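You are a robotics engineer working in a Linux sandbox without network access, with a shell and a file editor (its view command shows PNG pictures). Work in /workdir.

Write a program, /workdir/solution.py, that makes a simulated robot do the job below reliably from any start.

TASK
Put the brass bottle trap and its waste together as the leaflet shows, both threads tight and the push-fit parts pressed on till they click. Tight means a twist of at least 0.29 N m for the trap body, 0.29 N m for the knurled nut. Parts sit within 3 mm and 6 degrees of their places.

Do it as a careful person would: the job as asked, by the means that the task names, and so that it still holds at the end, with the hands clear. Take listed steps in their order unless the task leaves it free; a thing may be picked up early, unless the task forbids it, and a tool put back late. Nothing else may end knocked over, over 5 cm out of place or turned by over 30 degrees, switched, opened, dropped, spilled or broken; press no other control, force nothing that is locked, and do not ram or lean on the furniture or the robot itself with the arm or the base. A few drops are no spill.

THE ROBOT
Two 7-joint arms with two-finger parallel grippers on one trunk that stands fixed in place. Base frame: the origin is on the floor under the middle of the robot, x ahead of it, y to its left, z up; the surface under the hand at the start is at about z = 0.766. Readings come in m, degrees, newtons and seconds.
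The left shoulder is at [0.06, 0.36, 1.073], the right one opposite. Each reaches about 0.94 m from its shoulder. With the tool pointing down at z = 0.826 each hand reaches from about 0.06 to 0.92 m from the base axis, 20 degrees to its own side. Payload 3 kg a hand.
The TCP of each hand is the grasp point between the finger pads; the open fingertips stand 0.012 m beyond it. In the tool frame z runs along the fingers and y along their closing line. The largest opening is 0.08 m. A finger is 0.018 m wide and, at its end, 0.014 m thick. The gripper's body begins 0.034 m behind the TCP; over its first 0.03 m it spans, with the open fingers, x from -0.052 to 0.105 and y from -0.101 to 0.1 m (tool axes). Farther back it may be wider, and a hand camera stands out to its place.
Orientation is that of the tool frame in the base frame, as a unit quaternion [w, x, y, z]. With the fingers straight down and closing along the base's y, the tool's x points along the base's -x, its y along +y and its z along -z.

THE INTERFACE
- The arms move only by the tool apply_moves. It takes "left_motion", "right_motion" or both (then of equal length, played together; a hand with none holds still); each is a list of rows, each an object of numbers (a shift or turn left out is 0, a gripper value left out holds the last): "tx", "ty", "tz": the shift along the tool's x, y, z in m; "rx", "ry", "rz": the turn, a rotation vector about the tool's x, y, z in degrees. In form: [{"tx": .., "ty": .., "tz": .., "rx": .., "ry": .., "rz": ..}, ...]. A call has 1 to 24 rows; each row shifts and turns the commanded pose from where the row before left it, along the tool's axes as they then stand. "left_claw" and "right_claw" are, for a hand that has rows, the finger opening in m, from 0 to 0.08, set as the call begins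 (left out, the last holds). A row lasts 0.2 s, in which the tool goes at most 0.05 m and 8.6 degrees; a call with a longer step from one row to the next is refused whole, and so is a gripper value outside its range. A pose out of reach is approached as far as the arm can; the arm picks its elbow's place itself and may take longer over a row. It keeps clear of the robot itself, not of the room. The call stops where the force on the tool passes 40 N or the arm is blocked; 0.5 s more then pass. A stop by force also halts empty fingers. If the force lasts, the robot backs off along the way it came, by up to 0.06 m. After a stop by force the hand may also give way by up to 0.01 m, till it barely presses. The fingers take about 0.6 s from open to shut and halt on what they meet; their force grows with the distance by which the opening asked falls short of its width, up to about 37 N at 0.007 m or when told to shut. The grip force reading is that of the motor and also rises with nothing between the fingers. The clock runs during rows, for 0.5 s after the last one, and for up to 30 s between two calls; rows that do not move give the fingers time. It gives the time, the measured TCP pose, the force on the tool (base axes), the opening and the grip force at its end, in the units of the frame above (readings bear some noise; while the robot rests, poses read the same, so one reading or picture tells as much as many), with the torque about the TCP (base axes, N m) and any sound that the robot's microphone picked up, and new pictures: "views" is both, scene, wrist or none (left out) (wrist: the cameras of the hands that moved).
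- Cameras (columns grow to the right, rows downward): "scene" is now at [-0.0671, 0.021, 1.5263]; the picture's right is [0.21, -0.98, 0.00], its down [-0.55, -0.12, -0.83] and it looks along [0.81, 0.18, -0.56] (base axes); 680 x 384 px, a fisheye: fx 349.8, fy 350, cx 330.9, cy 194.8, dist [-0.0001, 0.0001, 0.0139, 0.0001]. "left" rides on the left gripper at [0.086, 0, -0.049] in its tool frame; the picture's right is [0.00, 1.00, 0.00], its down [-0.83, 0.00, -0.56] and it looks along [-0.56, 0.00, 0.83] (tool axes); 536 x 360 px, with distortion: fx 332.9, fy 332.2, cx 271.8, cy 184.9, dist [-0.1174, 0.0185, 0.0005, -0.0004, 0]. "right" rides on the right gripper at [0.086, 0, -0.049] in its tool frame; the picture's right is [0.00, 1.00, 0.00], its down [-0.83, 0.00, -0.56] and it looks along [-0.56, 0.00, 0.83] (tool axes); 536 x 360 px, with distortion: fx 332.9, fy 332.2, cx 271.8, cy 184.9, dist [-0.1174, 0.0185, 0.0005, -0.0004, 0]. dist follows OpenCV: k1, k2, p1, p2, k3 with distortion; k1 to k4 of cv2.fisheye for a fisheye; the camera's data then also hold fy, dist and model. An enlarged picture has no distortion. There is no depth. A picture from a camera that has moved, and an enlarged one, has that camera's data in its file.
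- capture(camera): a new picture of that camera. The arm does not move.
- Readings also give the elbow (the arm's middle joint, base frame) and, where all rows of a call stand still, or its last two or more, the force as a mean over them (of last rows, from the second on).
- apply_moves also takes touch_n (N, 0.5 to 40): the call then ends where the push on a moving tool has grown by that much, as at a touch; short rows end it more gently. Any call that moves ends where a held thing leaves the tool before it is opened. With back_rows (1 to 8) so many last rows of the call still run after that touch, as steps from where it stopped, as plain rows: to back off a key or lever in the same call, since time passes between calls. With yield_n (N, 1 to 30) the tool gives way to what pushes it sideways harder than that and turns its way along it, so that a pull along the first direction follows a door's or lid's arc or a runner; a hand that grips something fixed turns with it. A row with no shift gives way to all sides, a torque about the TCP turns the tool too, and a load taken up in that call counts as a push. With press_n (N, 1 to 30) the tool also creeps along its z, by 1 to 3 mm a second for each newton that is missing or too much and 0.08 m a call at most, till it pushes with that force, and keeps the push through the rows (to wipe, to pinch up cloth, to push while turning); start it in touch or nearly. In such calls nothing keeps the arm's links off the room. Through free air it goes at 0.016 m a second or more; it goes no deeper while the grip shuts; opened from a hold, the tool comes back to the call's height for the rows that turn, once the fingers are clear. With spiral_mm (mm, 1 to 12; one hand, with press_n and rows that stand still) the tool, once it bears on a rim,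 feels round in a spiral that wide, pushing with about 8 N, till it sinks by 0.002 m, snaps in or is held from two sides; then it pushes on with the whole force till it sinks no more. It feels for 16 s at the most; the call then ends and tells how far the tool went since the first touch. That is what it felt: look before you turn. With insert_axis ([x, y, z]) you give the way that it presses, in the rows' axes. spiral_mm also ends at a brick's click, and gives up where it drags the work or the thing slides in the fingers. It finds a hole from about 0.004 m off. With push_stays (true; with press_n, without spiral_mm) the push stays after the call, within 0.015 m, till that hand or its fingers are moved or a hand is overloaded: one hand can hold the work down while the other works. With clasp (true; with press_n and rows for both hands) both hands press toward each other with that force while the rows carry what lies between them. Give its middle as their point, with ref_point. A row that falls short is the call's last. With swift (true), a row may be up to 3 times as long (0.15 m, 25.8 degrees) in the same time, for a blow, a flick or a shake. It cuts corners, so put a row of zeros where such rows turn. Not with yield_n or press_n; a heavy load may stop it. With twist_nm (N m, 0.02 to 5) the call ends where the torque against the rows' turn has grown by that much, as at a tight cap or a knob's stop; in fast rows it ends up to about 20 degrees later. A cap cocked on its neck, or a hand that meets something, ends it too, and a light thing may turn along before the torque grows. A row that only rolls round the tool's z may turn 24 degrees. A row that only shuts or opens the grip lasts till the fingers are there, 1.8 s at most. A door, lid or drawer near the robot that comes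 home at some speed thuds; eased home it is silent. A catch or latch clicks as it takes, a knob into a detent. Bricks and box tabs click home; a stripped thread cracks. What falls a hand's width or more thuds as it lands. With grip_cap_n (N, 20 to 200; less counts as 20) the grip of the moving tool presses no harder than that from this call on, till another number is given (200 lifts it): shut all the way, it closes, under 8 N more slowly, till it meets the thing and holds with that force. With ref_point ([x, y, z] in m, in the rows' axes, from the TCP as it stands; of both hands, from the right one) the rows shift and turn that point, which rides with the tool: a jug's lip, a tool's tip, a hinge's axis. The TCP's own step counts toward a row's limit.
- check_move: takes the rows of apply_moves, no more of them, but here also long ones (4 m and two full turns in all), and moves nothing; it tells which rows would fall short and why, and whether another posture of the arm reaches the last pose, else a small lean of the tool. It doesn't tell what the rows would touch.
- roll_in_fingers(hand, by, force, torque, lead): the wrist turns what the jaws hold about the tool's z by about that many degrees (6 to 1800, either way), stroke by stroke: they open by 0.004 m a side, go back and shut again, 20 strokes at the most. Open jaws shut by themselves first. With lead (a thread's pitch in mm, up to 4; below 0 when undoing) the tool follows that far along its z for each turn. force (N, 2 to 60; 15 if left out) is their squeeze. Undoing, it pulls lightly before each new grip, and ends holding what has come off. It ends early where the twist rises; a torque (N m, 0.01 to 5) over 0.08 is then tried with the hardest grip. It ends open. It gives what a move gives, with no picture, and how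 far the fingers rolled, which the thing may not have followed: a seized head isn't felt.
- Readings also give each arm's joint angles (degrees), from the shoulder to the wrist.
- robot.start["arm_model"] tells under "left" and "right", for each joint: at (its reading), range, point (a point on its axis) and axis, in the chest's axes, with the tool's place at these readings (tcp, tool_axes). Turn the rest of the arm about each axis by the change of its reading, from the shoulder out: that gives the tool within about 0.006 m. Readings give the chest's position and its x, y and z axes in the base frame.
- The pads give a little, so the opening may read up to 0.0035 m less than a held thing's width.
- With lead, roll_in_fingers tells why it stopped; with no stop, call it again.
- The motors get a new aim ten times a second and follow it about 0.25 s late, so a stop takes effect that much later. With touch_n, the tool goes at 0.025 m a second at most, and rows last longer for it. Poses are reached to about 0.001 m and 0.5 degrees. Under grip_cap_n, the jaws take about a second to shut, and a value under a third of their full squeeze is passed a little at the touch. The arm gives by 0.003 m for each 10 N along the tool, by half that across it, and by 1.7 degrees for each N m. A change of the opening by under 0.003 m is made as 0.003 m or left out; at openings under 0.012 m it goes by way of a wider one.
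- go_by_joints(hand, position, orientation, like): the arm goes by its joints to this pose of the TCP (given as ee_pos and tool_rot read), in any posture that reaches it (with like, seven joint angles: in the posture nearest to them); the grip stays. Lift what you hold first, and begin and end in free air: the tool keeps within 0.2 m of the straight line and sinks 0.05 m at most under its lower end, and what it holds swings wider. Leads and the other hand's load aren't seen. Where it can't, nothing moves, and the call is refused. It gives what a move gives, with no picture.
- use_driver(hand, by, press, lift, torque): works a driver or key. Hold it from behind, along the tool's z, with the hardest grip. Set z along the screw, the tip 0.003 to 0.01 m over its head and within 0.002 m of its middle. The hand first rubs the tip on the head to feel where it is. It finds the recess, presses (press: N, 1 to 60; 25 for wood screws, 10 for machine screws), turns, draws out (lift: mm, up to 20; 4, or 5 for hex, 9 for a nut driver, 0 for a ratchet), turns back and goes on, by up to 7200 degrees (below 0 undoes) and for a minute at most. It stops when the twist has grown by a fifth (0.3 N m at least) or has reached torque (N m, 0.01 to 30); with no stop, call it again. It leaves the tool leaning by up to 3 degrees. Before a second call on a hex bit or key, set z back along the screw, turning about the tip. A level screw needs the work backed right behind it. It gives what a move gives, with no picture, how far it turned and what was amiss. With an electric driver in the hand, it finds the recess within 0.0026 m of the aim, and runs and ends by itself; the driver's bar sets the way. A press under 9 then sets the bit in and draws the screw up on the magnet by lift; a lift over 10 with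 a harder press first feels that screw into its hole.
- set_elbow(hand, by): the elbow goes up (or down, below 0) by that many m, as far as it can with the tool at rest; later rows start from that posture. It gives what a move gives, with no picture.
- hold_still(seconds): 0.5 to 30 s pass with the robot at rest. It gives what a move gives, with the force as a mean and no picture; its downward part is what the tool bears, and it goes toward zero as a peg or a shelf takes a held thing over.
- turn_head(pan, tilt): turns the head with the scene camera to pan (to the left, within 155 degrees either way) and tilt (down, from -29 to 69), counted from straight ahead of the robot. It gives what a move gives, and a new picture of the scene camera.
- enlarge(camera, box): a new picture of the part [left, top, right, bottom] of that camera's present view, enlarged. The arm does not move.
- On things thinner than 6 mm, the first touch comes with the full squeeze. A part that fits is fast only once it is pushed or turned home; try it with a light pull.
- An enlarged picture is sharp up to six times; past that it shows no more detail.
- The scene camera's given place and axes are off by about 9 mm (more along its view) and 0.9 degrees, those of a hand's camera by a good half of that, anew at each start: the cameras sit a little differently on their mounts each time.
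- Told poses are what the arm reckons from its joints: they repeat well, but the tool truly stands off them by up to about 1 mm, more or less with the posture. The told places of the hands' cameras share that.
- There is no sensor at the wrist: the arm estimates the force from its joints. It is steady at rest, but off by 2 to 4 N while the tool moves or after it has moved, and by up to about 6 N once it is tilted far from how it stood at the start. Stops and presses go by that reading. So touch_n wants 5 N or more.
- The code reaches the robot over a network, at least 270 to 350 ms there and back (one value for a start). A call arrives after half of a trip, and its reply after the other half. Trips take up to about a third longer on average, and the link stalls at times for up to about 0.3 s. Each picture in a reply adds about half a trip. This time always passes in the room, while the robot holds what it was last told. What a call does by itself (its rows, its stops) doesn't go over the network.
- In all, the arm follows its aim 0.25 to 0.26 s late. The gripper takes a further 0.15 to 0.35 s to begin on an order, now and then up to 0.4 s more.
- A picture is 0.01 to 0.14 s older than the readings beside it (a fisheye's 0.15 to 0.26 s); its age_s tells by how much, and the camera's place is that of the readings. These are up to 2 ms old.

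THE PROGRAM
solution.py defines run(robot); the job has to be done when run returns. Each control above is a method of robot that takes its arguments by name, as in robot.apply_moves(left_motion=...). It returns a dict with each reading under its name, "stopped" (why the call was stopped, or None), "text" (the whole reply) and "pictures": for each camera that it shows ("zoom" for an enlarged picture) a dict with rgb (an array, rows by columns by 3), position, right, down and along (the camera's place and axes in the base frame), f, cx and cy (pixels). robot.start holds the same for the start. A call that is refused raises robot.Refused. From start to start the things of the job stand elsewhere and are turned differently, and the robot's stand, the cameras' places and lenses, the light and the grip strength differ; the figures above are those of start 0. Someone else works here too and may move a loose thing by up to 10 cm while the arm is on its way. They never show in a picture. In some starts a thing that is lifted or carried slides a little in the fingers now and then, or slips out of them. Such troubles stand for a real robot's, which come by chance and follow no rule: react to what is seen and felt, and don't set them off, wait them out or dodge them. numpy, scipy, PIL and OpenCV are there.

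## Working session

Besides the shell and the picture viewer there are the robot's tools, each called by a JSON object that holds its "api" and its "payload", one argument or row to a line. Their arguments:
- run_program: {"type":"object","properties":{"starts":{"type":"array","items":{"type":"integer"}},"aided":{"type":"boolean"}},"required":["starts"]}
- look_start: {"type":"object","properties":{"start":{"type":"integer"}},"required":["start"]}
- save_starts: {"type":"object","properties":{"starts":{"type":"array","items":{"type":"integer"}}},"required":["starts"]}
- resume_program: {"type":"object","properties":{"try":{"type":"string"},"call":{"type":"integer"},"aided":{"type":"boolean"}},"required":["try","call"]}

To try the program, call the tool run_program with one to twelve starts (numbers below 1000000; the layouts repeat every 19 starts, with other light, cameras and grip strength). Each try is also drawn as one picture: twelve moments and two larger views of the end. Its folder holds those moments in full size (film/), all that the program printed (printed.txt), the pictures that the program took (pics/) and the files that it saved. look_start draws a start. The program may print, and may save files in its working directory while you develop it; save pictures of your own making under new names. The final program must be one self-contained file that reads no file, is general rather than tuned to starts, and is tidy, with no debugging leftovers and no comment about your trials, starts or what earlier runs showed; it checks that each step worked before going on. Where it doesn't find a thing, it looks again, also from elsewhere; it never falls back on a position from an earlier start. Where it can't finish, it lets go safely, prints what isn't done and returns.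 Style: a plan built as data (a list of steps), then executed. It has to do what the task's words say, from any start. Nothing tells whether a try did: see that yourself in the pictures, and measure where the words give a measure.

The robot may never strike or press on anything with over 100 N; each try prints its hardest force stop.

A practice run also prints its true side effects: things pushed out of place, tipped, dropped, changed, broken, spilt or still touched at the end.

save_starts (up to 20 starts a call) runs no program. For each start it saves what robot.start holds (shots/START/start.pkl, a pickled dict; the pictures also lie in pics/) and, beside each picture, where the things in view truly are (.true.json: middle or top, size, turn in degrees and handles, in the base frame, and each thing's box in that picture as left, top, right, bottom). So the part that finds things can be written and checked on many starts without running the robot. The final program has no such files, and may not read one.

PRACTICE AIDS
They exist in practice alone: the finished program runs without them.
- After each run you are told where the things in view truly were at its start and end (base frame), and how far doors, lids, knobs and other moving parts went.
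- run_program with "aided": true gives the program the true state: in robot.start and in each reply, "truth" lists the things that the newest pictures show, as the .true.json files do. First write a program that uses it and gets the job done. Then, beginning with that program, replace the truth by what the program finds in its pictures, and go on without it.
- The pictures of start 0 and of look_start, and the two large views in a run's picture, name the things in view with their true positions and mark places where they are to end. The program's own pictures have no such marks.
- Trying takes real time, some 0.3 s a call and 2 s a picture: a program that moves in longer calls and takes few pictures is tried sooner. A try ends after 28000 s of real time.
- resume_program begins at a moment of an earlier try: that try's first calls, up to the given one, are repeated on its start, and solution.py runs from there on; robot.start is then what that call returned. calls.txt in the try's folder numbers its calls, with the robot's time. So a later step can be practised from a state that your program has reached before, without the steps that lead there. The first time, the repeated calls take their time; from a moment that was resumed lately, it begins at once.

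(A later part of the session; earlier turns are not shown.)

View /workdir/pics/s.png

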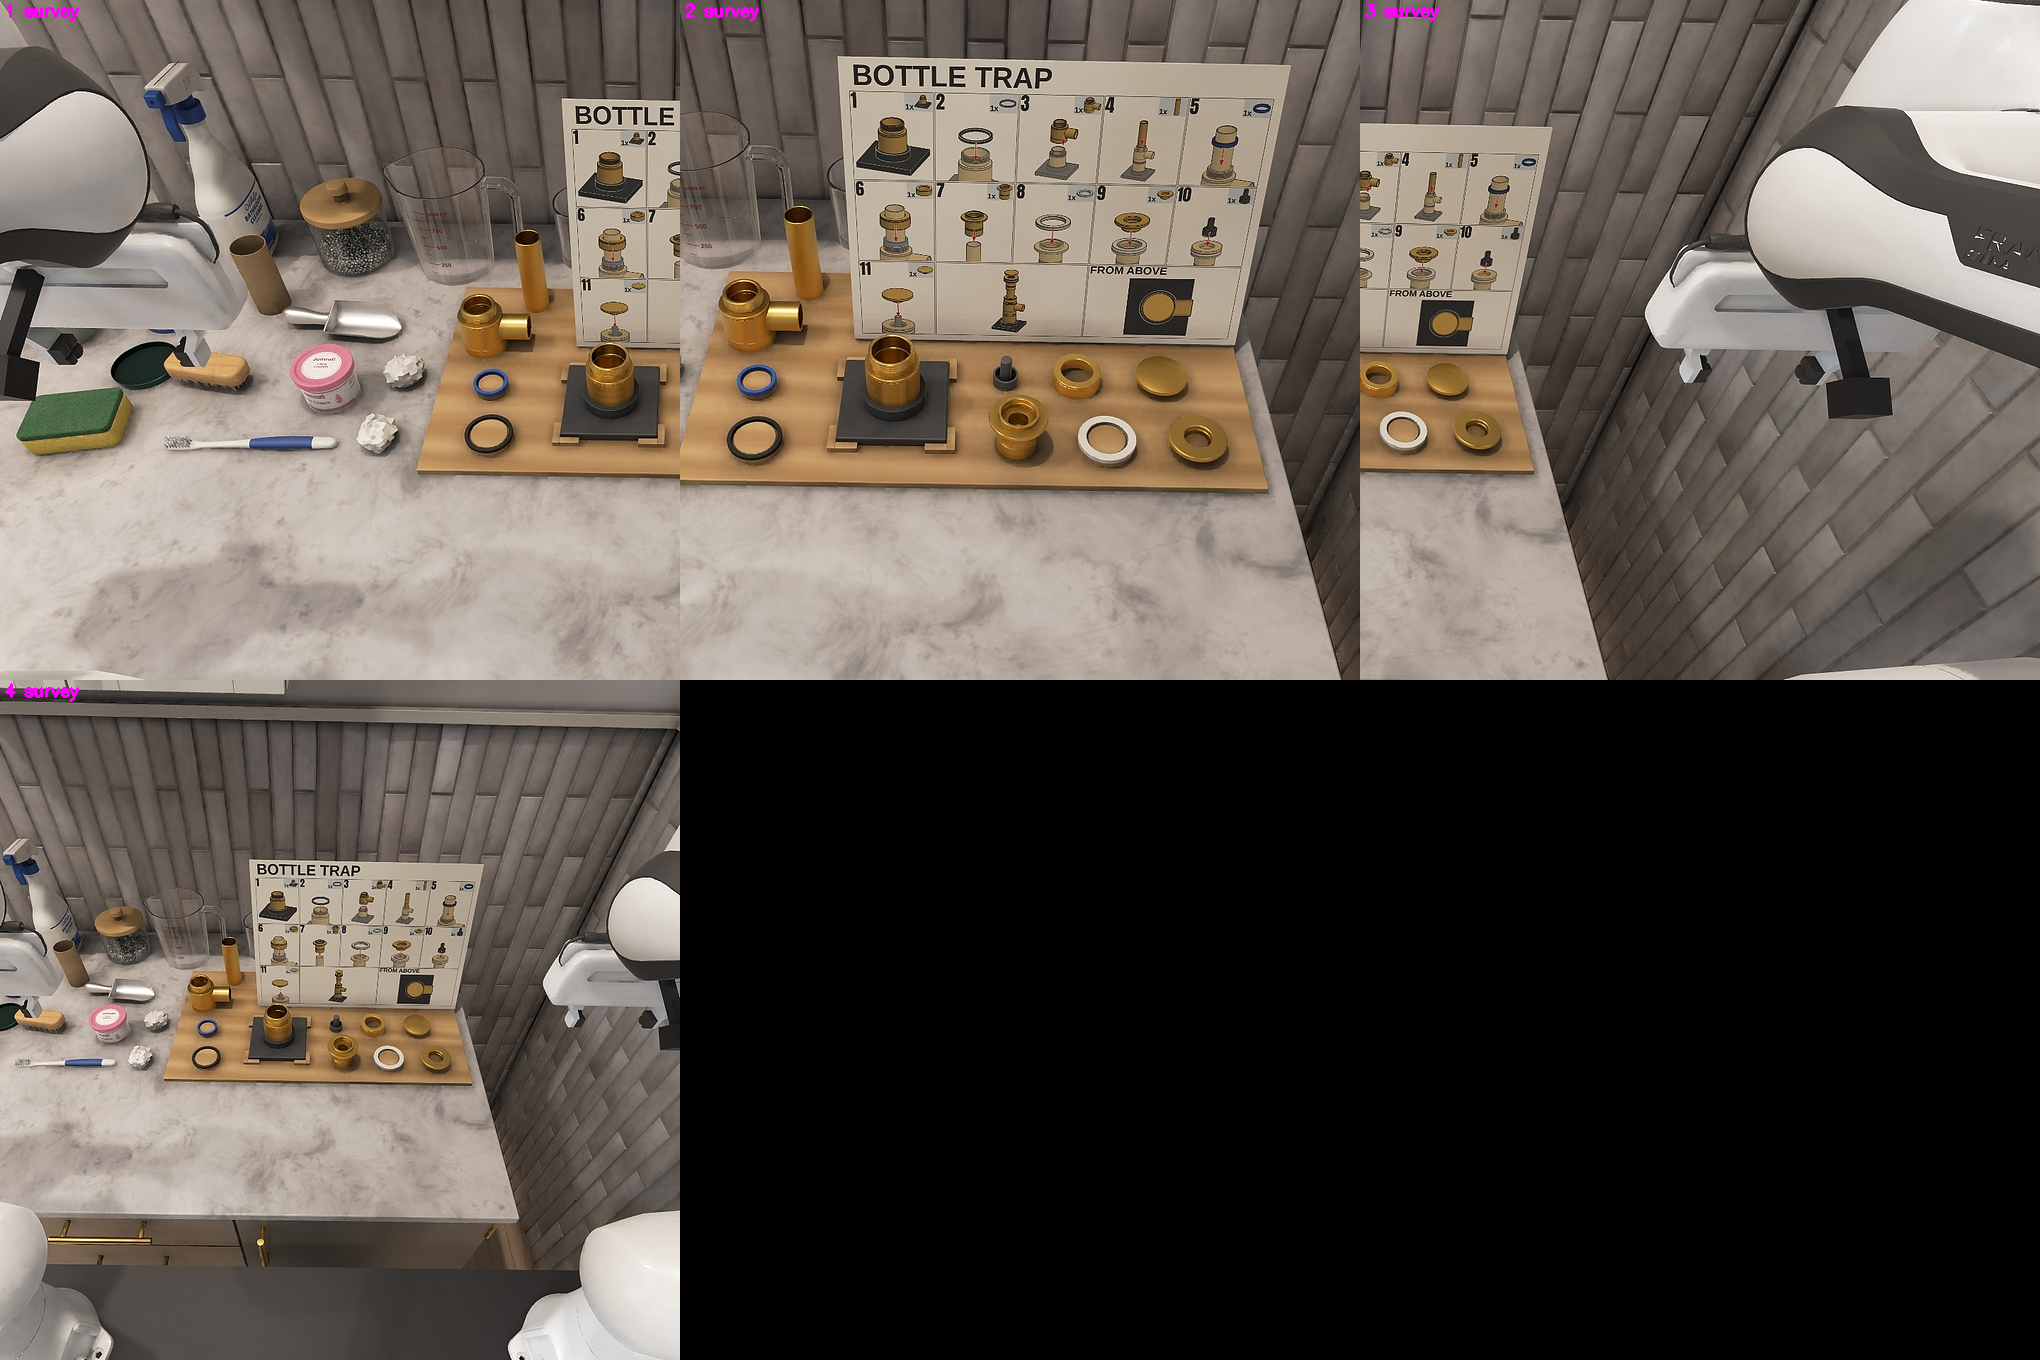

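```bash
cd /workdir; grep -h "TRUTH\|MOVED\|lost" runs/016_start{1,2,5,9,14,12}/printed.txt | sed "s/TRUTH //" | cut -c1-120 | sort | head -60; grep -h "total" runs/016_start{0,10,7,3}/printed.txt | tr '\n' ' ' | sed 's/total //g; s/\(\.[0-9]\)[0-9]*/\1/g'
```

```text
[('black seal', [0.527, 0.21, 0.785], -90.0, 0, [0.783, 0.788])]
[('black seal', [0.528, 0.258, 0.786], -91.0, 3, [0.783, 0.79])]
[('black seal', [0.578, 0.209, 0.785], -90.0, 0, [0.783, 0.788])]
[('black seal', [0.628, 0.26, 0.785], -90.0, 0, [0.783, 0.788])]
[('black seal', [0.629, 0.158, 0.787], -90.0, 3, [0.782, 0.791])]
[('black seal', [0.629, 0.211, 0.785], -91.0, 0, [0.783, 0.788])]
[('blue washer', [0.605, 0.22, 0.786], -90.0, 0, [0.783, 0.79])]
[('blue washer', [0.605, 0.27, 0.786], -90.0, 0, [0.783, 0.79])]
[('blue washer', [0.655, 0.22, 0.786], -90.0, 0, [0.783, 0.79])]
[('blue washer', [0.705, 0.22, 0.786], -90.0, 0, [0.783, 0.79])]
[('blue washer', [0.705, 0.27, 0.786], -90.0, 0, [0.783, 0.79])]
[('blue washer', [0.706, 0.17, 0.786], -89.0, 0, [0.783, 0.79])]
[('hair catcher', [0.618, 0.01, 0.793], -90.0, 0, [0.775, 0.811])]
[('hair catcher', [0.667, -0.04, 0.793], -90.0, 0, [0.775, 0.811])]
[('hair catcher', [0.718, -0.04, 0.793], -90.0, 0, [0.775, 0.811])]
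[('hair catcher', [0.718, -0.092, 0.793], -90.0, 0, [0.775, 0.811])]
[('hair catcher', [0.718, 0.009, 0.793], -90.0, 0, [0.775, 0.811])]
[('knurled nut', [0.62, -0.065, 0.784], -90.0, 0, [0.775, 0.794])]
[('knurled nut', [0.62, -0.115, 0.784], -90.0, 0, [0.775, 0.794])]
[('knurled nut', [0.669, -0.116, 0.784], -90.0, 0, [0.775, 0.794])]
[('knurled nut', [0.719, -0.065, 0.784], -90.0, 0, [0.775, 0.794])]
[('knurled nut', [0.72, -0.116, 0.784], -90.0, 0, [0.775, 0.794])]
[('knurled nut', [0.72, -0.166, 0.784], -90.0, 0, [0.775, 0.794])]
[('trap body', [0.683, 0.224, 0.808], -90.0, 0, [0.775, 0.841])]
[('trap body', [0.683, 0.272, 0.808], -90.0, 0, [0.775, 0.841])]
[('trap body', [0.733, 0.223, 0.808], -90.0, 0, [0.775, 0.841])]
[('trap body', [0.783, 0.174, 0.808], -90.0, 0, [0.775, 0.841])]
[('trap body', [0.783, 0.224, 0.808], -90.0, 0, [0.775, 0.841])]
[('trap body', [0.783, 0.272, 0.808], -90.0, 0, [0.775, 0.841])]
[('waste body', [0.533, -0.05, 0.8], -90.0, 0, [0.775, 0.825])]
[('waste body', [0.533, 0.0, 0.8], -90.0, 0, [0.775, 0.825])]
[('waste body', [0.582, -0.05, 0.8], -90.0, 0, [0.775, 0.825])]
[('waste body', [0.633, -0.007, 0.8], -90.0, 0, [0.775, 0.825])]
[('waste body', [0.633, -0.007, 0.8], -90.0, 0, [0.775, 0.825])]
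[('waste body', [0.633, -0.1, 0.8], -90.0, 0, [0.775, 0.825])]
[('waste body', [0.634, -0.051, 0.8], -90.0, 0, [0.775, 0.825])]
[('waste dome', [0.62, -0.205, 0.783], -90.0, 0, [0.775, 0.792])]
[('waste dome', [0.623, -0.131, 0.783], -99.0, 0, [0.775, 0.792])]
[('waste dome', [0.623, -0.131, 0.783], -99.0, 0, [0.775, 0.792])]
[('waste dome', [0.67, -0.206, 0.783], -90.0, 0, [0.775, 0.792])]
[('waste dome', [0.718, -0.197, 0.787], -92.0, 31, [0.763, 0.811])]
[('waste dome', [0.72, -0.154, 0.783], -90.0, 0, [0.775, 0.792])]
[('waste dome', [0.724, -0.272, 0.783], -107.0, 0, [0.775, 0.792])]
[('waste dome', [0.724, -0.272, 0.783], -107.0, 0, [0.775, 0.792])]
[('waste flange', [0.533, -0.18, 0.784], -90.0, 0, [0.775, 0.793])]
[('waste flange', [0.533, -0.23, 0.784], -90.0, 0, [0.775, 0.793])]
[('waste flange', [0.582, -0.23, 0.784], -90.0, 0, [0.775, 0.793])]
[('waste flange', [0.632, -0.28, 0.784], -90.0, 0, [0.775, 0.793])]
[('waste flange', [0.632, -0.28, 0.784], -90.0, 0, [0.775, 0.793])]
[('waste flange', [0.633, -0.18, 0.784], -92.0, 0, [0.775, 0.793])]
[('waste flange', [0.633, -0.18, 0.784], -92.0, 0, [0.775, 0.793])]
[('waste flange', [0.633, -0.23, 0.784], -90.0, 0, [0.775, 0.793])]
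[('white seal', [0.532, -0.139, 0.786], -90.0, 0, [0.783, 0.789])]
[('white seal', [0.533, -0.09, 0.786], -90.0, 0, [0.783, 0.789])]
[('white seal', [0.583, -0.141, 0.786], -90.0, 0, [0.783, 0.789])]
[('white seal', [0.632, -0.091, 0.786], -90.0, 0, [0.783, 0.789])]
[('white seal', [0.633, -0.19, 0.786], -91.0, 0, [0.783, 0.789])]
[('white seal', [0.634, -0.143, 0.788], -90.0, 4, [0.782, 0.793])]
lost waste body
lost waste dome
119.7 359.6 599.7 839.8 99.8 199.9 299.8 399.7 499.4 599.7 699.7 767.6 868.0 968.0 1068.3 1168.1 1268.4 1368.7 1468.9 1569.1 1665.6 119.8 359.7 599.8 840.1 1080.2 1187.1 120.0 360.3 600.3 840.2 1061.4 0.8 
```

```bash
cd /workdir; cat > dev/t_col.py <<'E'
from t_scan import *
from devlib import project
np.set_printoptions(precision=2,suppress=True,linewidth=200)
import os
for s in sorted(os.listdir('/workdir/shots'),key=int):
    st=pickle.load(open(f'/workdir/shots/{s}/start.pkl','rb'));p=st['pictures']['scene'];im=p['rgb'].astype(float)
    low=im[200:380,150:550].reshape(-1,3);q=np.log((low[:,2]+5)/(low[:,0]+5))
    out=[s,'scene med',np.median(low,0),'q pct',np.exp(np.percentile(q,[.3,10,50,80]))]
    for h in('left','right'):
        im=st['pictures'][h]['rgb'].astype(float).reshape(-1,3);q=(im[:,2]+5)/(im[:,0]+5);out+=[h[0],np.percentile(q,[1,50,80]),int(np.median(im[:,0]))]
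    print(*out)
E
cd dev; python3 t_col.py
```

```text
0 scene med [159. 140. 125.] q pct [0.19 0.53 0.88 0.91] l [0.21 0.87 0.91] 156 r [0.39 0.87 0.9 ] 138
1 scene med [147. 133. 121.] q pct [0.5  0.72 0.86 0.9 ] l [0.17 0.78 0.84] 186 r [0.37 0.79 0.82] 120
2 scene med [146. 125. 103.] q pct [0.35 0.68 0.92 0.94] l [0.22 0.85 0.9 ] 203 r [0.36 0.88 0.91] 137
3 scene med [165. 154. 142.] q pct [0.22 0.55 0.91 0.94] l [0.16 0.83 0.9 ] 128 r [0.32 0.88 0.92] 162
4 scene med [117. 106.  98.] q pct [0.5  0.75 0.94 0.96] l [0.22 0.87 0.93] 160 r [0.27 0.89 0.95] 104
5 scene med [99. 93. 88.] q pct [0.49 0.8  0.96 0.99] l [0.23 0.9  0.92] 173 r [0.32 0.83 0.89] 121
6 scene med [105.  95.  91.] q pct [0.49 0.71 0.92 0.94] l [0.24 0.88 0.92] 187 r [0.28 0.91 0.98] 124
7 scene med [115. 110. 106.] q pct [0.47 0.78 0.92 0.95] l [0.15 0.86 0.89] 131 r [0.27 0.85 0.91] 122
8 scene med [137. 119.  96.] q pct [0.21 0.55 0.89 0.93] l [0.2  0.88 0.93] 158 r [0.29 0.85 0.91] 124
9 scene med [75. 64. 52.] q pct [0.42 0.7  0.89 0.92] l [0.22 0.88 0.91] 153 r [0.3  0.83 0.87] 108
10 scene med [89. 78. 73.] q pct [0.48 0.77 0.9  0.94] l [0.2  0.88 0.93] 154 r [0.29 0.79 0.83] 132
11 scene med [105.  89.  77.] q pct [0.43 0.68 0.85 0.89] l [0.24 0.91 0.94] 169 r [0.27 0.9  0.95] 133
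12 scene med [85. 77. 68.] q pct [0.5  0.74 0.92 0.95] l [0.26 0.95 0.96] 178 r [0.27 0.92 0.97] 123
13 scene med [127. 131. 136.] q pct [0.57 0.88 1.09 1.12] l [0.21 0.92 0.97] 140 r [0.42 0.92 0.94] 130
14 scene med [159. 132. 104.] q pct [0.21 0.53 0.84 0.89] l [0.21 0.89 0.92] 171 r [0.24 0.8  0.85] 138
15 scene med [146. 119. 102.] q pct [0.22 0.51 0.84 0.87] l [0.2  0.88 0.92] 161 r [0.3  0.84 0.9 ] 122
16 scene med [126. 117. 109.] q pct [0.4  0.7  0.93 0.96] l [0.23 0.93 0.97] 157 r [0.36 0.91 0.95] 91
17 scene med [119. 112. 111.] q pct [0.25 0.65 1.   1.05] l [0.21 0.88 0.91] 126 r [0.31 0.95 1.01] 100
18 scene med [161. 146. 133.] q pct [0.19 0.52 0.85 0.89] l [0.21 0.85 0.89] 168 r [0.28 0.81 0.88] 152
19 scene med [114. 102.  97.] q pct [0.3  0.65 1.01 1.08] l [0.23 0.96 0.97] 141 r [0.45 0.96 0.99] 132
20 scene med [170. 173. 177.] q pct [0.27 0.62 1.03 1.06] l [0.25 0.96 1.01] 161 r [0.38 1.11 1.19] 136
21 scene med [134. 115.  93.] q pct [0.28 0.57 0.9  0.92] l [0.21 0.86 0.92] 166 r [0.41 0.91 0.94] 104
22 scene med [126. 123. 117.] q pct [0.47 0.78 0.93 0.97] l [0.21 0.95 0.99] 123 r [0.33 0.9  0.95] 103
39 scene med [115. 108. 109.] q pct [0.56 0.82 0.97 1.  ] l [0.28 1.02 1.04] 133 r [0.43 1.   1.02] 135
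40 scene med [140. 128. 106.] q pct [0.26 0.63 0.99 1.01] l [0.27 0.94 0.97] 165 r [0.32 0.95 0.99] 125
1008 scene med [138. 124. 113.] q pct [0.22 0.55 0.89 0.92] l [0.23 0.94 0.96] 144 r [0.36 0.88 0.91] 88
1009 scene med [124. 104.  79.] q pct [0.22 0.53 0.84 0.89] l [0.21 0.86 0.91] 153 r [0.24 0.77 0.8 ] 123
```

```bash
cd /workdir; grep -n "^nut\|TRUTH.*knurled\|^total" runs/016_start0/printed.txt | cut -c1-210 | sed -n 5,60p; echo; grep -n "^nut\|TRUTH.*knurled\|^fine\|^total" runs/016_start10/printed.txt | cut -c1-210 | tail -32
```

```text
236:nut9 l 377.4 [0.5859, 0.0777, 0.9179] e [0.6, 0.3, 1.4] [-0.1, -0.1, -0.1] F [1.7, 0.5, 1.3] M [-0.38, -0.02, 0.08] w 0.0491  
237:total 968.017367852045
239:TRUTH [('trap body', [0.57, 0.083, 0.88], 147.0, 0, [0.847, 0.913]), ('knurled nut', [0.583, 0.075, 0.916], 0.0, 0, [0.907, 0.926])]
244:nut10 l 389.0 [0.5858, 0.0775, 0.9175] e [0.5, 0.1, 1.5] [-0.1, 0.0, -0.3] F [0.2, 0.9, 0.8] M [-0.53, -0.01, 0.03] w 0.0495  
245:total 1068.3102245688933
251:nut11 l 400.8 [0.5855, 0.0776, 0.9175] e [0.0, 0.0, 0.0] [0.0, 0.0, 0.0] F [-0.7, 1.2, -1.6] M [-0.19, 0.11, -0.02] w 0.0489 row 12 (left hand): the torque grew by the amount asked; the commanded pose is  
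252:total 1168.1983972006278
254:TRUTH [('trap body', [0.588, 0.09, 0.88], 74.0, 0, [0.847, 0.913]), ('knurled nut', [0.583, 0.075, 0.915], 161.0, 0, [0.906, 0.925])]
256:fine l 405.9 [0.5856, 0.0775, 0.9175] e [0.0, -0.0, 0.0] [0.1, -0.0, -0.3] F [-1.2, 2.6, 0.1] M [-0.21, 0.21, -0.09] w 0.0489  
257:fine l 407.3 [0.5857, 0.0774, 0.9175] e [0.1, -0.1, 0.0] [0.1, -0.1, 0.2] F [-0.7, 3.5, -1.8] M [-0.34, 0.24, 0.08] w 0.0489  
258:fine l 408.7 [0.5858, 0.0773, 0.9175] e [0.1, -0.1, 0.0] [0.0, -0.1, -0.2] F [-1.7, 0.9, -0.9] M [0.05, 0.09, -0.15] w 0.0489  
259:fine l 410.1 [0.5858, 0.0773, 0.9175] e [0.0, -0.0, 0.0] [0.1, -0.1, -0.3] F [-2.1, 0.8, -0.2] M [-0.03, 0.03, -0.11] w 0.0489  
260:fine l 411.5 [0.5859, 0.0772, 0.9175] e [0.0, -0.0, 0.0] [0.1, -0.0, -0.3] F [-1.3, 2.2, -0.4] M [-0.13, 0.11, -0.12] w 0.0489  
261:fine l 412.9 [0.586, 0.0771, 0.9175] e [0.1, -0.1, 0.0] [0.1, -0.0, 0.1] F [-2.3, 0.9, -0.9] M [0.11, -0.02, -0.15] w 0.0489  
262:fine l 414.3 [0.5862, 0.0767, 0.9176] e [0.2, -0.4, 0.1] [0.1, -0.1, -0.1] F [-0.5, 1.6, -1.1] M [-0.18, 0.11, -0.03] w 0.0489  
263:fine l 415.7 [0.5863, 0.0766, 0.9175] e [0.3, -0.4, 0.0] [0.1, -0.0, -0.1] F [-1.9, 2.7, -0.6] M [-0.26, 0.17, 0.08] w 0.0489  
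265:TRUTH [('trap body', [0.588, 0.09, 0.88], 74.0, 0, [0.847, 0.913]), ('knurled nut', [0.583, 0.075, 0.915], 149.0, 0, [0.906, 0.925])]
271:nut12 l 428.7 [0.586, 0.0773, 0.9158] e [0.7, -0.1, 0.6] [0.2, -0.1, -0.3] F [-1.2, 1.9, -1.3] M [-0.49, 0.25, 0.01] w 0.0488  
272:total 1268.4660668938866
274:TRUTH [('trap body', [0.596, 0.084, 0.88], 36.0, 0, [0.847, 0.913]), ('knurled nut', [0.583, 0.075, 0.915], 49.0, 0, [0.905, 0.924])]
279:nut13 l 440.0 [0.5849, 0.0765, 0.9162] e [-0.4, -0.9, 1.4] [-0.0, -0.1, -0.3] F [0.0, -0.5, 0.6] M [-0.22, 0.24, -0.19] w 0.0497  
280:total 1368.7121198636708
286:nut14 l 451.4 [0.5854, 0.077, 0.916] e [0.1, -0.4, 1.6] [0.1, -0.1, -0.2] F [-2.5, 1.0, 3.1] M [-0.31, -0.04, -0.08] w 0.049  
287:total 1468.9517012187316
293:nut15 l 462.4 [0.5854, 0.0768, 0.9159] e [0.1, -0.6, 1.9] [0.1, -0.1, -0.2] F [-5.8, 2.0, 2.6] M [-0.46, 0.02, -0.02] w 0.0495  
294:total 1569.1912825737925
296:TRUTH [('trap body', [0.587, 0.059, 0.879], -77.0, 0, [0.846, 0.912]), ('knurled nut', [0.583, 0.075, 0.913], 110.0, 0, [0.903, 0.922])]
301:nut16 l 474.8 [0.5846, 0.076, 0.9155] e [0.0, 0.0, 0.0] [0.0, 0.0, 0.0] F [-0.5, -2.1, -1.1] M [-0.06, -0.05, -0.05] w 0.0491 row 12 (left hand): the torque grew by the amount asked; the commanded pose is  
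302:total 1665.6328342739873
304:TRUTH [('trap body', [0.581, 0.059, 0.879], -100.0, 0, [0.846, 0.912]), ('knurled nut', [0.583, 0.075, 0.912], 11.0, 0, [0.903, 0.922])]
306:fine l 480.1 [0.5849, 0.0769, 0.9151] e [0.3, 0.9, -0.4] [-0.0, 0.1, 1.3] F [-3.0, 2.0, -1.9] M [0.01, -0.06, 0.36] w 0.0489  
308:TRUTH [('trap body', [0.58, 0.059, 0.879], -101.0, 0, [0.846, 0.912]), ('knurled nut', [0.583, 0.075, 0.912], 10.0, 0, [0.903, 0.922])]
```

```bash
cd /workdir; for s in 0 10 7 3; do echo "== $s"; grep -n "^turn\|^roll\|^nut1[0-9]\|^nut9\|^fine\|^strip\|TRUTH.*trap body\|^touch" runs/016_start$s/printed.txt | sed 's/\[0\.[0-9]*, -\?0\.[0-9]*, \(0\.[0-9]*\)\] e [^F]*F/\1 F/; s/the commanded pose.*//; s/row [0-9]* (left hand): //' | cut -c1-170 | awk 'NR<=13 || /nut|fine|strip/' | head -$([ $s = 0 ] && echo 13 || echo 40); done
```

```text
== 0
30:TRUTH [('trap body', [0.664, 0.25, 0.808], -91.0, 0, [0.775, 0.841])]
== 10
34:touch l 68.8 0.9276 F [0.4, 0.3, -2.8] M [0.07, -0.08, -0.11] w 0.04 the force on the tool changed by as much as was asked; the c 
35:turn0 l 73.4 0.9273 F [-0.2, 1.6, -3.2] M [-0.33, 0.06, -0.04] w 0.04  
37:TRUTH [('trap body', [0.571, 0.082, 0.894], 150.0, 2, [0.86, 0.929])]
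41:turn1 l 87.8 0.9271 F [0.2, -0.1, 0.3] M [0.03, 0.23, 0.05] w 0.0407  
43:TRUTH [('trap body', [0.584, 0.059, 0.892], -90.0, 1, [0.858, 0.926])]
47:turn2 l 101.5 0.9261 F [-0.5, 2.7, -0.6] M [-0.06, -0.03, -0.12] w 0.0403  
49:TRUTH [('trap body', [0.597, 0.083, 0.884], 30.0, 0, [0.851, 0.917])]
53:turn3 l 115.7 0.9263 F [0.2, 2.9, 0.7] M [0.0, 0.0, -0.07] w 0.04  
55:TRUTH [('trap body', [0.57, 0.083, 0.882], 150.0, 0, [0.849, 0.915])]
58:roll l 124.6 0.9281 F [0.5, 0.0, -1.2] M [-0.07, 0.11, -0.11] w 0.0 e shut, and hold nothing ['fingers rolled: 0.0', 'strokes: 0', 'stopped: the jaws are shut, and hol
71:TRUTH [('trap body', [0.57, 0.082, 0.882], 150.0, 0, [0.849, 0.915])]
72:roll l 127.4 0.9281 F [0.4, -0.1, -1.2] M [-0.05, 0.09, -0.11] w 0.0 e shut, and hold nothing ['fingers rolled: 0.0', 'strokes: 0', 'stopped: the jaws are shut, and ho
85:TRUTH [('trap body', [0.57, 0.082, 0.882], 150.0, 0, [0.849, 0.915])]
139:TRUTH [('trap body', [0.57, 0.082, 0.882], 150.0, 0, [0.849, 0.915]), ('knurled nut', [0.583, 0.074, 0.922], -90.0, 0, [0.912, 0.931])]
147:TRUTH [('trap body', [0.577, 0.089, 0.882], 115.0, 0, [0.849, 0.915]), ('knurled nut', [0.583, 0.075, 0.921], 170.0, 0, [0.912, 0.931])]
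169:TRUTH [('trap body', [0.599, 0.077, 0.881], 9.0, 0, [0.848, 0.914]), ('knurled nut', [0.583, 0.075, 0.92], -128.0, 0, [0.91, 0.929])]
177:TRUTH [('trap body', [0.597, 0.067, 0.881], -29.0, 0, [0.848, 0.914]), ('knurled nut', [0.583, 0.075, 0.919], 132.0, 0, [0.909, 0.928])]
179:fine l 294.0 0.9204 F [-1.8, 1.8, -1.4] M [-0.21, 0.11, 0.15] w 0.0495  
180:fine l 295.4 0.9204 F [-2.9, 2.2, -1.6] M [-0.21, 0.04, 0.17] w 0.0495  
181:fine l 296.8 0.9203 F [-1.8, 1.9, -1.6] M [-0.28, 0.1, 0.11] w 0.0495  
182:fine l 298.2 0.9203 F [-2.0, 2.9, -1.3] M [-0.22, 0.03, 0.18] w 0.0495  
183:fine l 299.6 0.9203 F [-3.1, 1.8, -1.9] M [-0.25, -0.04, 0.18] w 0.0495  
184:fine l 301.1 0.9203 F [-1.7, 2.5, -0.7] M [-0.2, -0.07, 0.02] w 0.0495  
185:fine l 302.4 0.9203 F [-0.8, 2.6, -0.9] M [-0.18, -0.04, -0.03] w 0.0495  
186:fine l 303.9 0.9202 F [-2.0, 2.3, -0.9] M [-0.16, -0.03, -0.03] w 0.0495  
188:TRUTH [('trap body', [0.597, 0.067, 0.881], -29.0, 0, [0.848, 0.914]), ('knurled nut', [0.583, 0.075, 0.919], 120.0, 0, [0.909, 0.928])]
204:TRUTH [('trap body', [0.58, 0.059, 0.881], -102.0, 0, [0.848, 0.914]), ('knurled nut', [0.583, 0.075, 0.918], -79.0, 0, [0.908, 0.927])]
212:TRUTH [('trap body', [0.572, 0.064, 0.881], -138.0, 0, [0.848, 0.914]), ('knurled nut', [0.583, 0.075, 0.917], -147.0, 0, [0.908, 0.927])]
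214:fine l 343.6 0.9181 F [-2.6, 1.3, -1.1] M [-0.2, -0.12, -0.03] w 0.0491  
215:fine l 345.0 0.9181 F [-3.0, 1.4, -1.0] M [-0.2, -0.1, -0.04] w 0.0491  
216:fine l 346.4 0.9181 F [-1.1, 1.7, -1.9] M [-0.23, -0.08, -0.19] w 0.0491  
217:fine l 347.8 0.9181 F [-0.9, 1.9, -1.7] M [-0.18, -0.08, -0.18] w 0.0491  
218:fine l 349.2 0.918 F [-1.9, 1.2, -1.4] M [-0.13, -0.13, -0.13] w 0.0491  
219:fine l 350.6 0.918 F [-1.9, 1.8, -1.5] M [-0.12, -0.08, -0.1] w 0.0491  
220:fine l 352.0 0.918 F [-1.5, 0.0, -2.1] M [-0.07, -0.07, -0.07] w 0.0491  
221:fine l 353.4 0.9179 F [-2.2, 0.5, -1.4] M [-0.05, -0.09, -0.1] w 0.0491  
223:TRUTH [('trap body', [0.572, 0.064, 0.881], -138.0, 0, [0.848, 0.914]), ('knurled nut', [0.584, 0.075, 0.917], -159.0, 0, [0.908, 0.927])]
236:nut9 l 377.4 0.9179 F [1.7, 0.5, 1.3] M [-0.38, -0.02, 0.08] w 0.0491  
239:TRUTH [('trap body', [0.57, 0.083, 0.88], 147.0, 0, [0.847, 0.913]), ('knurled nut', [0.583, 0.075, 0.916], 0.0, 0, [0.907, 0.926])]
244:nut10 l 389.0 0.9175 F [0.2, 0.9, 0.8] M [-0.53, -0.01, 0.03] w 0.0495  
== 7
34:touch l 79.3 0.9183 F [0.1, -1.1, -1.7] M [0.03, 0.06, 0.04] w 0.04 the force on the tool changed by as much as was asked; the  
35:turn0 l 80.6 0.9182 F [-0.4, -2.7, -2.5] M [-0.04, 0.01, 0.06] w 0.04  
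37:TRUTH [('trap body', [0.569, 0.033, 0.885], 150.0, 0, [0.852, 0.918])]
41:turn1 l 94.3 0.9169 F [-0.1, 0.0, 0.2] M [0.11, -0.1, 0.11] w 0.0408  
43:TRUTH [('trap body', [0.584, 0.009, 0.884], -86.0, 0, [0.851, 0.917])]
47:turn2 l 112.5 0.9168 F [-1.1, -0.2, 1.6] M [0.04, 0.04, -0.08] w 0.04  
49:TRUTH [('trap body', [0.596, 0.034, 0.882], 37.0, 0, [0.849, 0.915])]
53:turn3 l 126.2 0.9172 F [1.0, -2.2, -0.1] M [-0.05, 0.17, -0.01] w 0.0408  
55:TRUTH [('trap body', [0.569, 0.031, 0.881], 156.0, 0, [0.848, 0.914])]
59:turn4 l 140.3 0.9173 F [0.3, -0.4, 0.1] M [-0.14, 0.0, -0.16] w 0.0408  
61:TRUTH [('trap body', [0.585, 0.009, 0.88], -83.0, 0, [0.847, 0.913])]
65:turn5 l 152.9 0.9179 F [0.1, 0.6, -0.3] M [-0.2, 0.11, -0.18] w 0.04 the torque grew by the amount asked; 
67:TRUTH [('trap body', [0.567, 0.028, 0.879], 170.0, 0, [0.846, 0.912])]
70:fine l 158.4 0.9179 F [-0.7, 0.4, -0.2] M [-0.18, -0.06, 0.08] w 0.04  
71:fine l 159.9 0.9179 F [-0.8, -0.1, -0.2] M [-0.05, 0.0, 0.19] w 0.04  
72:fine l 161.4 0.9179 F [-0.9, -0.1, -0.2] M [-0.06, 0.03, 0.25] w 0.04  
== 3
34:touch l 72.4 0.919 F [0.2, -0.1, -1.8] M [0.15, -0.04, 0.02] w 0.04 the force on the tool changed by as much as was asked; the  
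35:turn0 l 77.0 0.9179 F [-0.2, 3.0, -4.7] M [-0.07, 0.01, 0.08] w 0.04  
37:TRUTH [('trap body', [0.569, -0.017, 0.884], 150.0, 0, [0.851, 0.917])]
41:turn1 l 90.7 0.9179 F [1.5, 3.0, -1.0] M [0.03, -0.23, 0.07] w 0.0407  
43:TRUTH [('trap body', [0.583, -0.041, 0.883], -90.0, 0, [0.85, 0.916])]
47:turn2 l 103.8 0.9176 F [0.1, 1.9, -0.4] M [0.17, -0.13, -0.08] w 0.0407  
49:TRUTH [('trap body', [0.597, -0.017, 0.881], 31.0, 0, [0.848, 0.914])]
53:turn3 l 119.0 0.9174 F [2.5, 1.5, 0.2] M [0.06, -0.25, -0.01] w 0.04  
55:TRUTH [('trap body', [0.569, -0.018, 0.88], 150.0, 0, [0.847, 0.913])]
59:turn4 l 131.6 0.918 F [-0.2, -1.8, -0.1] M [-0.08, -0.12, 0.09] w 0.0403 the torque grew by the amount asked; 
61:TRUTH [('trap body', [0.591, -0.039, 0.879], -60.0, 0, [0.846, 0.912])]
64:fine l 136.9 0.9179 F [-0.3, -0.2, 0.1] M [-0.01, -0.14, 0.22] w 0.0403  
65:fine l 138.3 0.9179 F [0.0, 0.2, 0.1] M [-0.06, -0.25, 0.22] w 0.0403  
66:fine l 139.7 0.9179 F [0.0, -0.1, 0.0] M [-0.1, -0.1, 0.2] w 0.0403  
67:fine l 141.1 0.9179 F [-0.5, 0.6, 0.4] M [-0.1, -0.33, 0.18] w 0.04  
68:fine l 142.6 0.9179 F [0.1, 0.6, 0.6] M [-0.21, -0.27, 0.25] w 0.04  
69:fine l 144.0 0.9178 F [-0.1, 0.4, 0.7] M [-0.15, -0.34, 0.29] w 0.04  
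70:fine l 145.4 0.9178 F [0.3, 0.5, 0.7] M [-0.25, -0.25, 0.26] w 0.04  
71:fine l 146.8 0.9178 F [0.1, 0.3, 0.1] M [-0.15, -0.25, 0.4] w 0.04  
125:TRUTH [('trap body', [0.589, -0.04, 0.879], -67.0, 0, [0.846, 0.912]), ('knurled nut', [0.581, -0.038, 0.969], -153.0, 60, [0.935, 1.003])]
133:TRUTH [('trap body', [0.589, -0.04, 0.879], -69.0, 0, [0.846, 0.912]), ('knurled nut', [0.581, -0.038, 0.969], -154.0, 60, [0.935, 1.003])]
135:fine l 263.0 0.9203 F [1.1, -2.4, 0.3] M [-0.02, -0.1, 0.65] w 0.0403  
137:TRUTH [('trap body', [0.589, -0.04, 0.879], -69.0, 0, [0.846, 0.912]), ('knurled nut', [0.581, -0.038, 0.969], -154.0, 60, [0.935, 1.003])]
```

```bash
cd /workdir; sed -n 74,126p runs/016_start3/printed.txt | sed 's/the commanded pose.*//' | cut -c1-200; echo; sed -n 66,100p runs/016_start7/printed.txt | cut -c1-160
```

```text
TRUTH [('trap body', [0.589, -0.04, 0.879], -67.0, 0, [0.846, 0.912])]
 l 153.8 [0.5833, -0.0259, 0.9881] e [0.3, 0.3, 0.1] [0.2, -0.2, 0.6] F [0.5, -0.1, -0.4] M [0.1, -0.2, -0.06] w 0.05  
 l 156.3 [0.6324, 0.095, 1.0004] e [-0.6, 0.3, 0.4] [0.2, 0.1, 0.4] F [0.1, -1.0, 0.1] M [0.07, -0.18, 0.05] w 0.05  
 l 157.9 [0.7578, 0.0861, 1.0] e [-0.2, 1.4, -0.0] [0.2, 0.1, 0.4] F [-0.4, -0.5, -0.4] M [-0.04, -0.25, -0.12] w 0.05  
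 l 160.1 [0.7574, 0.0865, 0.9473] e [-0.6, 1.8, 0.3] [0.1, 0.1, 0.3] F [-0.5, -0.5, -1.1] M [-0.12, -0.2, -0.02] w 0.05  
 l 161.8 [0.7576, 0.0866, 0.8871] e [-0.4, 1.9, 0.1] [0.0, 0.0, 0.3] F [-0.7, -0.4, -1.4] M [-0.04, -0.22, -0.07] w 0.05  
down l 163.9 [0.7576, 0.0862, 0.8685] e [-0.4, 1.5, 0.0] [0.0, 0.0, 0.3] F [-0.6, -1.3, -0.1] M [0.14, -0.25, 0.08] w 0.05 row 5 (left hand): the force on the tool changed by as much as was asked; the
grip l 165.8 [0.7576, 0.086, 0.8686] e [-0.4, 1.3, 0.1] [0.0, -0.1, 0.3] F [-0.7, -1.4, 0.1] M [0.1, -0.27, 0.08] w 0.0314  
lift l 167.8 [0.7575, 0.0864, 1.0345] e [-0.5, 1.7, -0.5] [-0.0, 0.2, 0.3] F [0.0, -2.0, -2.9] M [0.18, -0.29, -0.1] w 0.0314  
 l 170.2 [0.5829, -0.0228, 1.0353] e [0.3, 1.2, 0.3] [0.0, 0.0, 0.3] F [-0.9, -1.2, -2.6] M [-0.03, -0.37, -0.05] w 0.0314  
 l 171.4 [0.5831, -0.0229, 1.0348] e [0.5, 1.1, -0.8] [0.0, 0.0, 0.3] F [-0.7, -1.0, -2.6] M [-0.03, -0.35, -0.08] w 0.0314  
 l 173.3 [0.5829, -0.0234, 1.0076] e [0.3, 0.6, -1.0] [0.0, 0.0, 0.3] F [-0.9, -1.6, -2.1] M [0.03, -0.37, 0.14] w 0.0314  
tube l 179.1 [0.5824, -0.0237, 0.9617] e [-0.2, 0.3, 0.0] [-0.1, 0.1, 0.3] F [-0.1, -2.0, -0.1] M [-0.12, -0.15, 0.03] w 0.0314 row 24 (left hand): the force on the tool changed by as much as was aske
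tube push l 183.2 [0.5819, -0.0236, 0.9618] e [-0.7, 0.4, 0.0] [-0.4, -0.4, 0.2] F [-0.5, -1.0, -0.1] M [0.04, 0.03, -0.03] w 0.0314 row 16 (left hand): the force on the tool changed by as much as was
open l 184.6 [0.582, -0.0229, 0.9615] e [-0.6, 1.1, -0.3] [0.1, -0.1, 0.2] F [0.8, -0.7, -1.2] M [-0.03, -0.14, -0.09] w 0.0503  
 l 186.0 [0.5821, -0.023, 1.0313] e [-0.5, 1.0, -0.5] [0.1, -0.1, 0.2] F [1.1, -0.2, -1.0] M [0.09, -0.13, -0.13] w 0.0503  
TRUTH [('inlet tube', [0.583, -0.025, 0.923], -90.0, 0, [0.868, 0.978])]
 l 188.5 [0.5817, 0.0757, 1.0402] e [-1.3, 1.0, 0.2] [-0.2, -0.1, 0.5] F [0.0, 0.5, 0.0] M [-0.14, -0.14, 0.06] w 0.0503  
 l 189.7 [0.6038, 0.1206, 1.0392] e [-1.2, 0.9, -0.8] [-0.3, -0.0, 0.3] F [1.3, -0.7, -0.2] M [0.1, -0.05, 0.06] w 0.0503  
 l 191.5 [0.6042, 0.1204, 0.8756] e [-0.8, 0.7, 0.1] [-0.2, -0.1, 0.3] F [-0.2, -1.2, 1.6] M [0.01, -0.34, -0.15] w 0.0503  
 l 193.2 [0.604, 0.1216, 0.8147] e [-1.0, 1.9, -0.8] [-0.2, -0.0, 0.3] F [0.4, -0.9, 1.1] M [0.07, -0.24, 0.03] w 0.0503  
down l 195.0 [0.6056, 0.1208, 0.7984] e [0.6, 1.1, 2.9] [-0.5, -0.5, 0.3] F [0.1, -1.2, 1.0] M [0.2, -0.21, -0.01] w 0.0503  ['the left forearm leant on something, up to 20 N']
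grip l 196.9 [0.6056, 0.1208, 0.7993] e [0.6, 1.1, 3.8] [-0.1, -0.5, 0.3] F [2.1, -1.2, 6.9] M [0.14, -0.42, -0.14] w 0.0381  ['the left forearm leant on something, up to 21 N']
lift l 199.4 [0.6037, 0.1209, 1.025] e [-1.3, 1.2, 0.0] [-0.1, -0.0, 0.2] F [0.1, 0.1, -0.6] M [-0.12, -0.18, -0.21] w 0.0381  ['the left forearm leant on something, up to 6 N']
 l 201.2 [0.5823, -0.0233, 1.0241] e [-1.3, 0.9, -0.9] [-0.1, -0.0, 0.2] F [0.5, 0.9, -0.6] M [-0.06, -0.13, 0.08] w 0.0381  
 l 202.4 [0.5824, -0.0231, 1.0243] e [-1.2, 1.1, 0.0] [-0.2, -0.0, 0.2] F [0.5, 0.7, -0.6] M [-0.01, -0.09, 0.06] w 0.0381  
 l 204.3 [0.5827, -0.0235, 0.9973] e [-0.9, 0.7, 0.0] [-0.2, -0.0, 0.2] F [-0.2, 0.1, 0.1] M [0.05, -0.33, 0.0] w 0.0381  
blue l 206.5 [0.5835, -0.023, 0.994] e [-0.1, 1.2, 0.0] [-0.2, -0.5, 0.2] F [-0.4, 0.5, 1.8] M [-0.09, -0.2, -0.09] w 0.0381 row 6 (left hand): the force on the tool changed by as much as was asked; t
open l 207.7 [0.5833, -0.0235, 0.9937] e [-0.3, 0.7, -0.3] [0.1, -0.1, 0.2] F [0.6, 0.4, 0.1] M [0.01, -0.11, -0.08] w 0.0522  
 l 209.3 [0.583, -0.0231, 1.094] e [-0.6, 1.1, -0.0] [0.1, -0.2, 0.2] F [0.6, -0.2, 0.3] M [0.02, -0.27, 0.04] w 0.0522  
TRUTH [('inlet tube', [0.583, -0.025, 0.923], -90.0, 0, [0.868, 0.978]), ('blue washer', [0.581, -0.022, 0.976], -99.0, 34, [0.958, 0.994])]
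 l 212.9 [0.357, 0.3998, 1.078] e [-3.0, -0.2, -2.0] [0.1, -0.1, 0.2] F [1.1, -0.7, 0.1] M [0.19, -0.22, -0.04] w 0.0799  
 r 215.2 [0.5828, -0.2149, 1.0003] e [-0.2, 0.4, 0.3] [-0.1, 0.1, 0.0] F [-0.4, 0.4, 0.0] M [0.1, -0.06, -0.02] w 0.0799  
 r 216.7 [0.6201, -0.2153, 0.9992] e [0.1, 0.0, -0.8] [0.0, 0.1, 0.0] F [0.3, 0.4, -0.9] M [-0.17, 0.05, 0.0] w 0.0651  
 r 218.3 [0.6199, -0.215, 0.8702] e [-0.1, 0.3, -0.3] [0.0, 0.1, 0.0] F [0.4, 1.3, -1.1] M [-0.05, 0.08, 0.09] w 0.0651  
 r 220.1 [0.6203, -0.2151, 0.8101] e [0.3, 0.2, -0.4] [0.0, 0.0, 0.0] F [-0.2, 0.5, -0.3] M [0.0, -0.03, -0.03] w 0.0651  
down r 221.9 [0.6203, -0.2149, 0.79] e [0.3, 0.4, -0.5] [0.0, 0.1, 0.0] F [-1.2, 0.7, -1.0] M [-0.08, -0.18, 0.07] w 0.0651  
grip r 223.9 [0.6204, -0.215, 0.7901] e [0.4, 0.3, -0.4] [0.0, 0.0, 0.0] F [-0.8, 0.7, -1.0] M [-0.07, -0.17, 0.07] w 0.0488  
lift r 226.3 [0.6201, -0.2156, 1.0292] e [0.1, -0.3, -0.8] [0.0, 0.1, 0.0] F [-0.2, 0.0, -4.4] M [0.22, 0.09, 0.0] w 0.0488  
 r 228.5 [0.5846, -0.0252, 1.0299] e [1.2, -0.2, -0.1] [0.0, 0.0, 0.0] F [-0.3, 0.5, -3.2] M [-0.11, 0.02, -0.05] w 0.0488  
 r 229.7 [0.5835, -0.0252, 1.0224] e [0.1, -0.2, -0.7] [0.0, 0.0, 0.0] F [-0.7, 0.8, -1.3] M [-0.02, -0.07, -0.07] w 0.0488  
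 r 231.6 [0.5836, -0.0247, 0.996] e [0.2, 0.3, -0.1] [0.0, 0.0, 0.0] F [-0.7, 0.7, -1.4] M [-0.04, 0.01, -0.04] w 0.0488  
nut r 234.6 [0.5838, -0.0242, 0.984] e [0.4, 0.8, 0.0] [0.0, 0.1, 0.0] F [-1.9, 0.1, -0.8] M [0.04, -0.08, -0.11] w 0.0488 row 10 (right hand): the force on the tool changed by as much as was asked; t
open r 236.0 [0.5839, -0.025, 0.9839] e [0.5, 0.0, -0.1] [0.0, 0.1, 0.0] F [-2.0, 0.9, -0.6] M [-0.05, -0.16, -0.09] w 0.0648  
 r 237.6 [0.5836, -0.025, 1.0839] e [0.2, 0.0, -0.1] [0.0, 0.1, 0.0] F [-0.4, 0.9, -2.5] M [-0.15, -0.04, 0.01] w 0.0648  
TRUTH [('blue washer', [0.581, -0.022, 0.976], -101.0, 35, [0.957, 0.994]), ('knurled nut', [0.581, -0.024, 0.978], -90.0, 1, [0.967, 0.988])]
 r 240.9 [0.3603, -0.3688, 1.0789] e [0.3, 1.2, -1.1] [0.2, -0.1, 0.1] F [-0.3, 0.8, -0.7] M [-0.07, 0.1, 0.06] w 0.0799  
gj l 244.7 [0.5854, -0.0226, 1.0305] e [0.1, -0.0, 0.5] [0.1, 0.1, -0.1] F [1.5, -0.6, 0.5] M [-0.05, -0.14, -0.06] w 0.0799  
   q [50.2, 39.2, -40.7, 86.6, 74.9, 105.3, 49.2]
 l 246.2 [0.585, -0.0229, 0.9902] e [-0.3, -0.3, 0.2] [0.2, -0.1, -0.1] F [0.7, -0.2, 0.9] M [0.07, -0.2, -0.05] w 0.0699  
side l 249.8 [0.5855, -0.0224, 0.9201] e [0.2, 0.2, -0.9] [0.1, -0.1, -0.0] F [1.3, -0.2, 0.8] M [0.19, -0.19, 0.02] w 0.0699  
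TRUTH [('trap body', [0.589, -0.04, 0.879], -67.0, 0, [0.846, 0.912]), ('knurled nut', [0.581, -0.038, 0.969], -153.0, 60, [0.935, 1.003])]
back l 253.8 [0.5797, -0.0222, 0.9202] e [-0.2, 1.3, -0.8] [-0.3, 0.1, 0.1] F [-0.6, -0.6, -0.9] M [0.01, -0.25, -0.06] w 0.0699  

total 1187.1500907759144
TRUTH [('trap body', [0.567, 0.028, 0.879], 170.0, 0, [0.846, 0.912])]
open l 155.0 [0.5829, 0.0249, 0.9179] e [0.0, 0.0, 0.0] [-0.0, 0.0, 0.1] F [-0.3, 0.8, -0.3] M [-0.14, 0.04, -0.13] w 0.05  
grip l 157.0 [0.5829, 0.0249, 0.9179] e [0.0, 0.0, 0.0] [-0.0, 0.0, 0.1] F [-0.2, 0.7, -0.3] M [-0.14, 0.04, -0.14] w 0.04  
fine l 158.4 [0.5829, 0.0249, 0.9179] e [-0.0, -0.0, 0.0] [0.0, -0.0, 0.7] F [-0.7, 0.4, -0.2] M [-0.18, -0.06, 0.08] w 0.04  
fine l 159.9 [0.5829, 0.0249, 0.9179] e [-0.0, -0.0, 0.0] [0.0, -0.0, 0.6] F [-0.8, -0.1, -0.2] M [-0.05, 0.0, 0.19] w 0.04  
fine l 161.4 [0.5829, 0.0249, 0.9179] e [-0.0, -0.0, 0.0] [0.0, -0.0, 0.7] F [-0.9, -0.1, -0.2] M [-0.06, 0.03, 0.25] w 0.04  
open l 162.7 [0.5829, 0.0249, 0.9179] e [-0.0, -0.0, 0.0] [0.0, -0.0, 0.2] F [-0.6, -0.1, -0.3] M [-0.11, -0.03, -0.02] w 0.05  
 l 164.2 [0.583, 0.0257, 0.9879] e [0.1, 0.8, 0.0] [0.0, -0.0, 0.2] F [-0.1, 0.4, 0.3] M [-0.04, 0.12, -0.2] w 0.05  
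TRUTH [('trap body', [0.568, 0.029, 0.879], 167.0, 0, [0.846, 0.912])]
 l 166.0 [0.5824, 0.0246, 0.9874] e [-0.5, -0.3, -0.5] [0.0, -0.1, 0.2] F [-0.8, 0.3, 0.1] M [-0.09, 0.05, -0.07] w 0.05  
 l 167.9 [0.6317, 0.1443, 1.0001] e [-1.3, -0.4, 0.1] [-0.1, -0.2, -0.1] F [1.3, -0.9, 0.4] M [-0.02, 0.45, -0.1] w 0.05  
 l 169.4 [0.7568, 0.1351, 0.9996] e [-1.2, 0.4, -0.4] [-0.0, 0.2, 0.2] F [-1.2, -0.5, 0.3] M [0.08, 0.13, -0.3] w 0.05  
 l 170.9 [0.7569, 0.1355, 0.9468] e [-1.1, 0.8, -0.2] [-0.1, -0.1, 0.3] F [0.2, -1.1, 0.2] M [0.18, 0.19, -0.15] w 0.05  
 l 172.8 [0.7563, 0.135, 0.9267] e [0.0, 0.0, 0.0] [0.0, 0.0, 0.0] F [0.0, -0.4, 0.0] M [0.06, 0.28, -0.16] w 0.05 row 2 (left hand): the force on the tool pass
down l 174.2 [0.7564, 0.1354, 0.9206] e [-0.1, 0.4, -0.0] [-0.1, -0.1, 0.3] F [1.3, -0.6, -0.2] M [0.02, 0.46, -0.09] w 0.05 row 3 (left hand): the force on the
grip l 176.1 [0.7565, 0.1355, 0.9209] e [0.0, 0.5, 0.3] [-0.1, -0.1, 0.3] F [1.5, -0.7, -0.4] M [0.03, 0.44, -0.1] w 0.0  
lift l 177.8 [0.7586, 0.1347, 1.0358] e [0.6, -0.0, 0.8] [-0.1, 0.1, 0.3] F [-0.1, -1.4, -0.9] M [0.11, 0.17, -0.29] w 0.0  
TRUTH [('inlet tube', [0.758, 0.135, 0.83], -90.0, 0, [0.775, 0.885])]
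lost inlet tube
```

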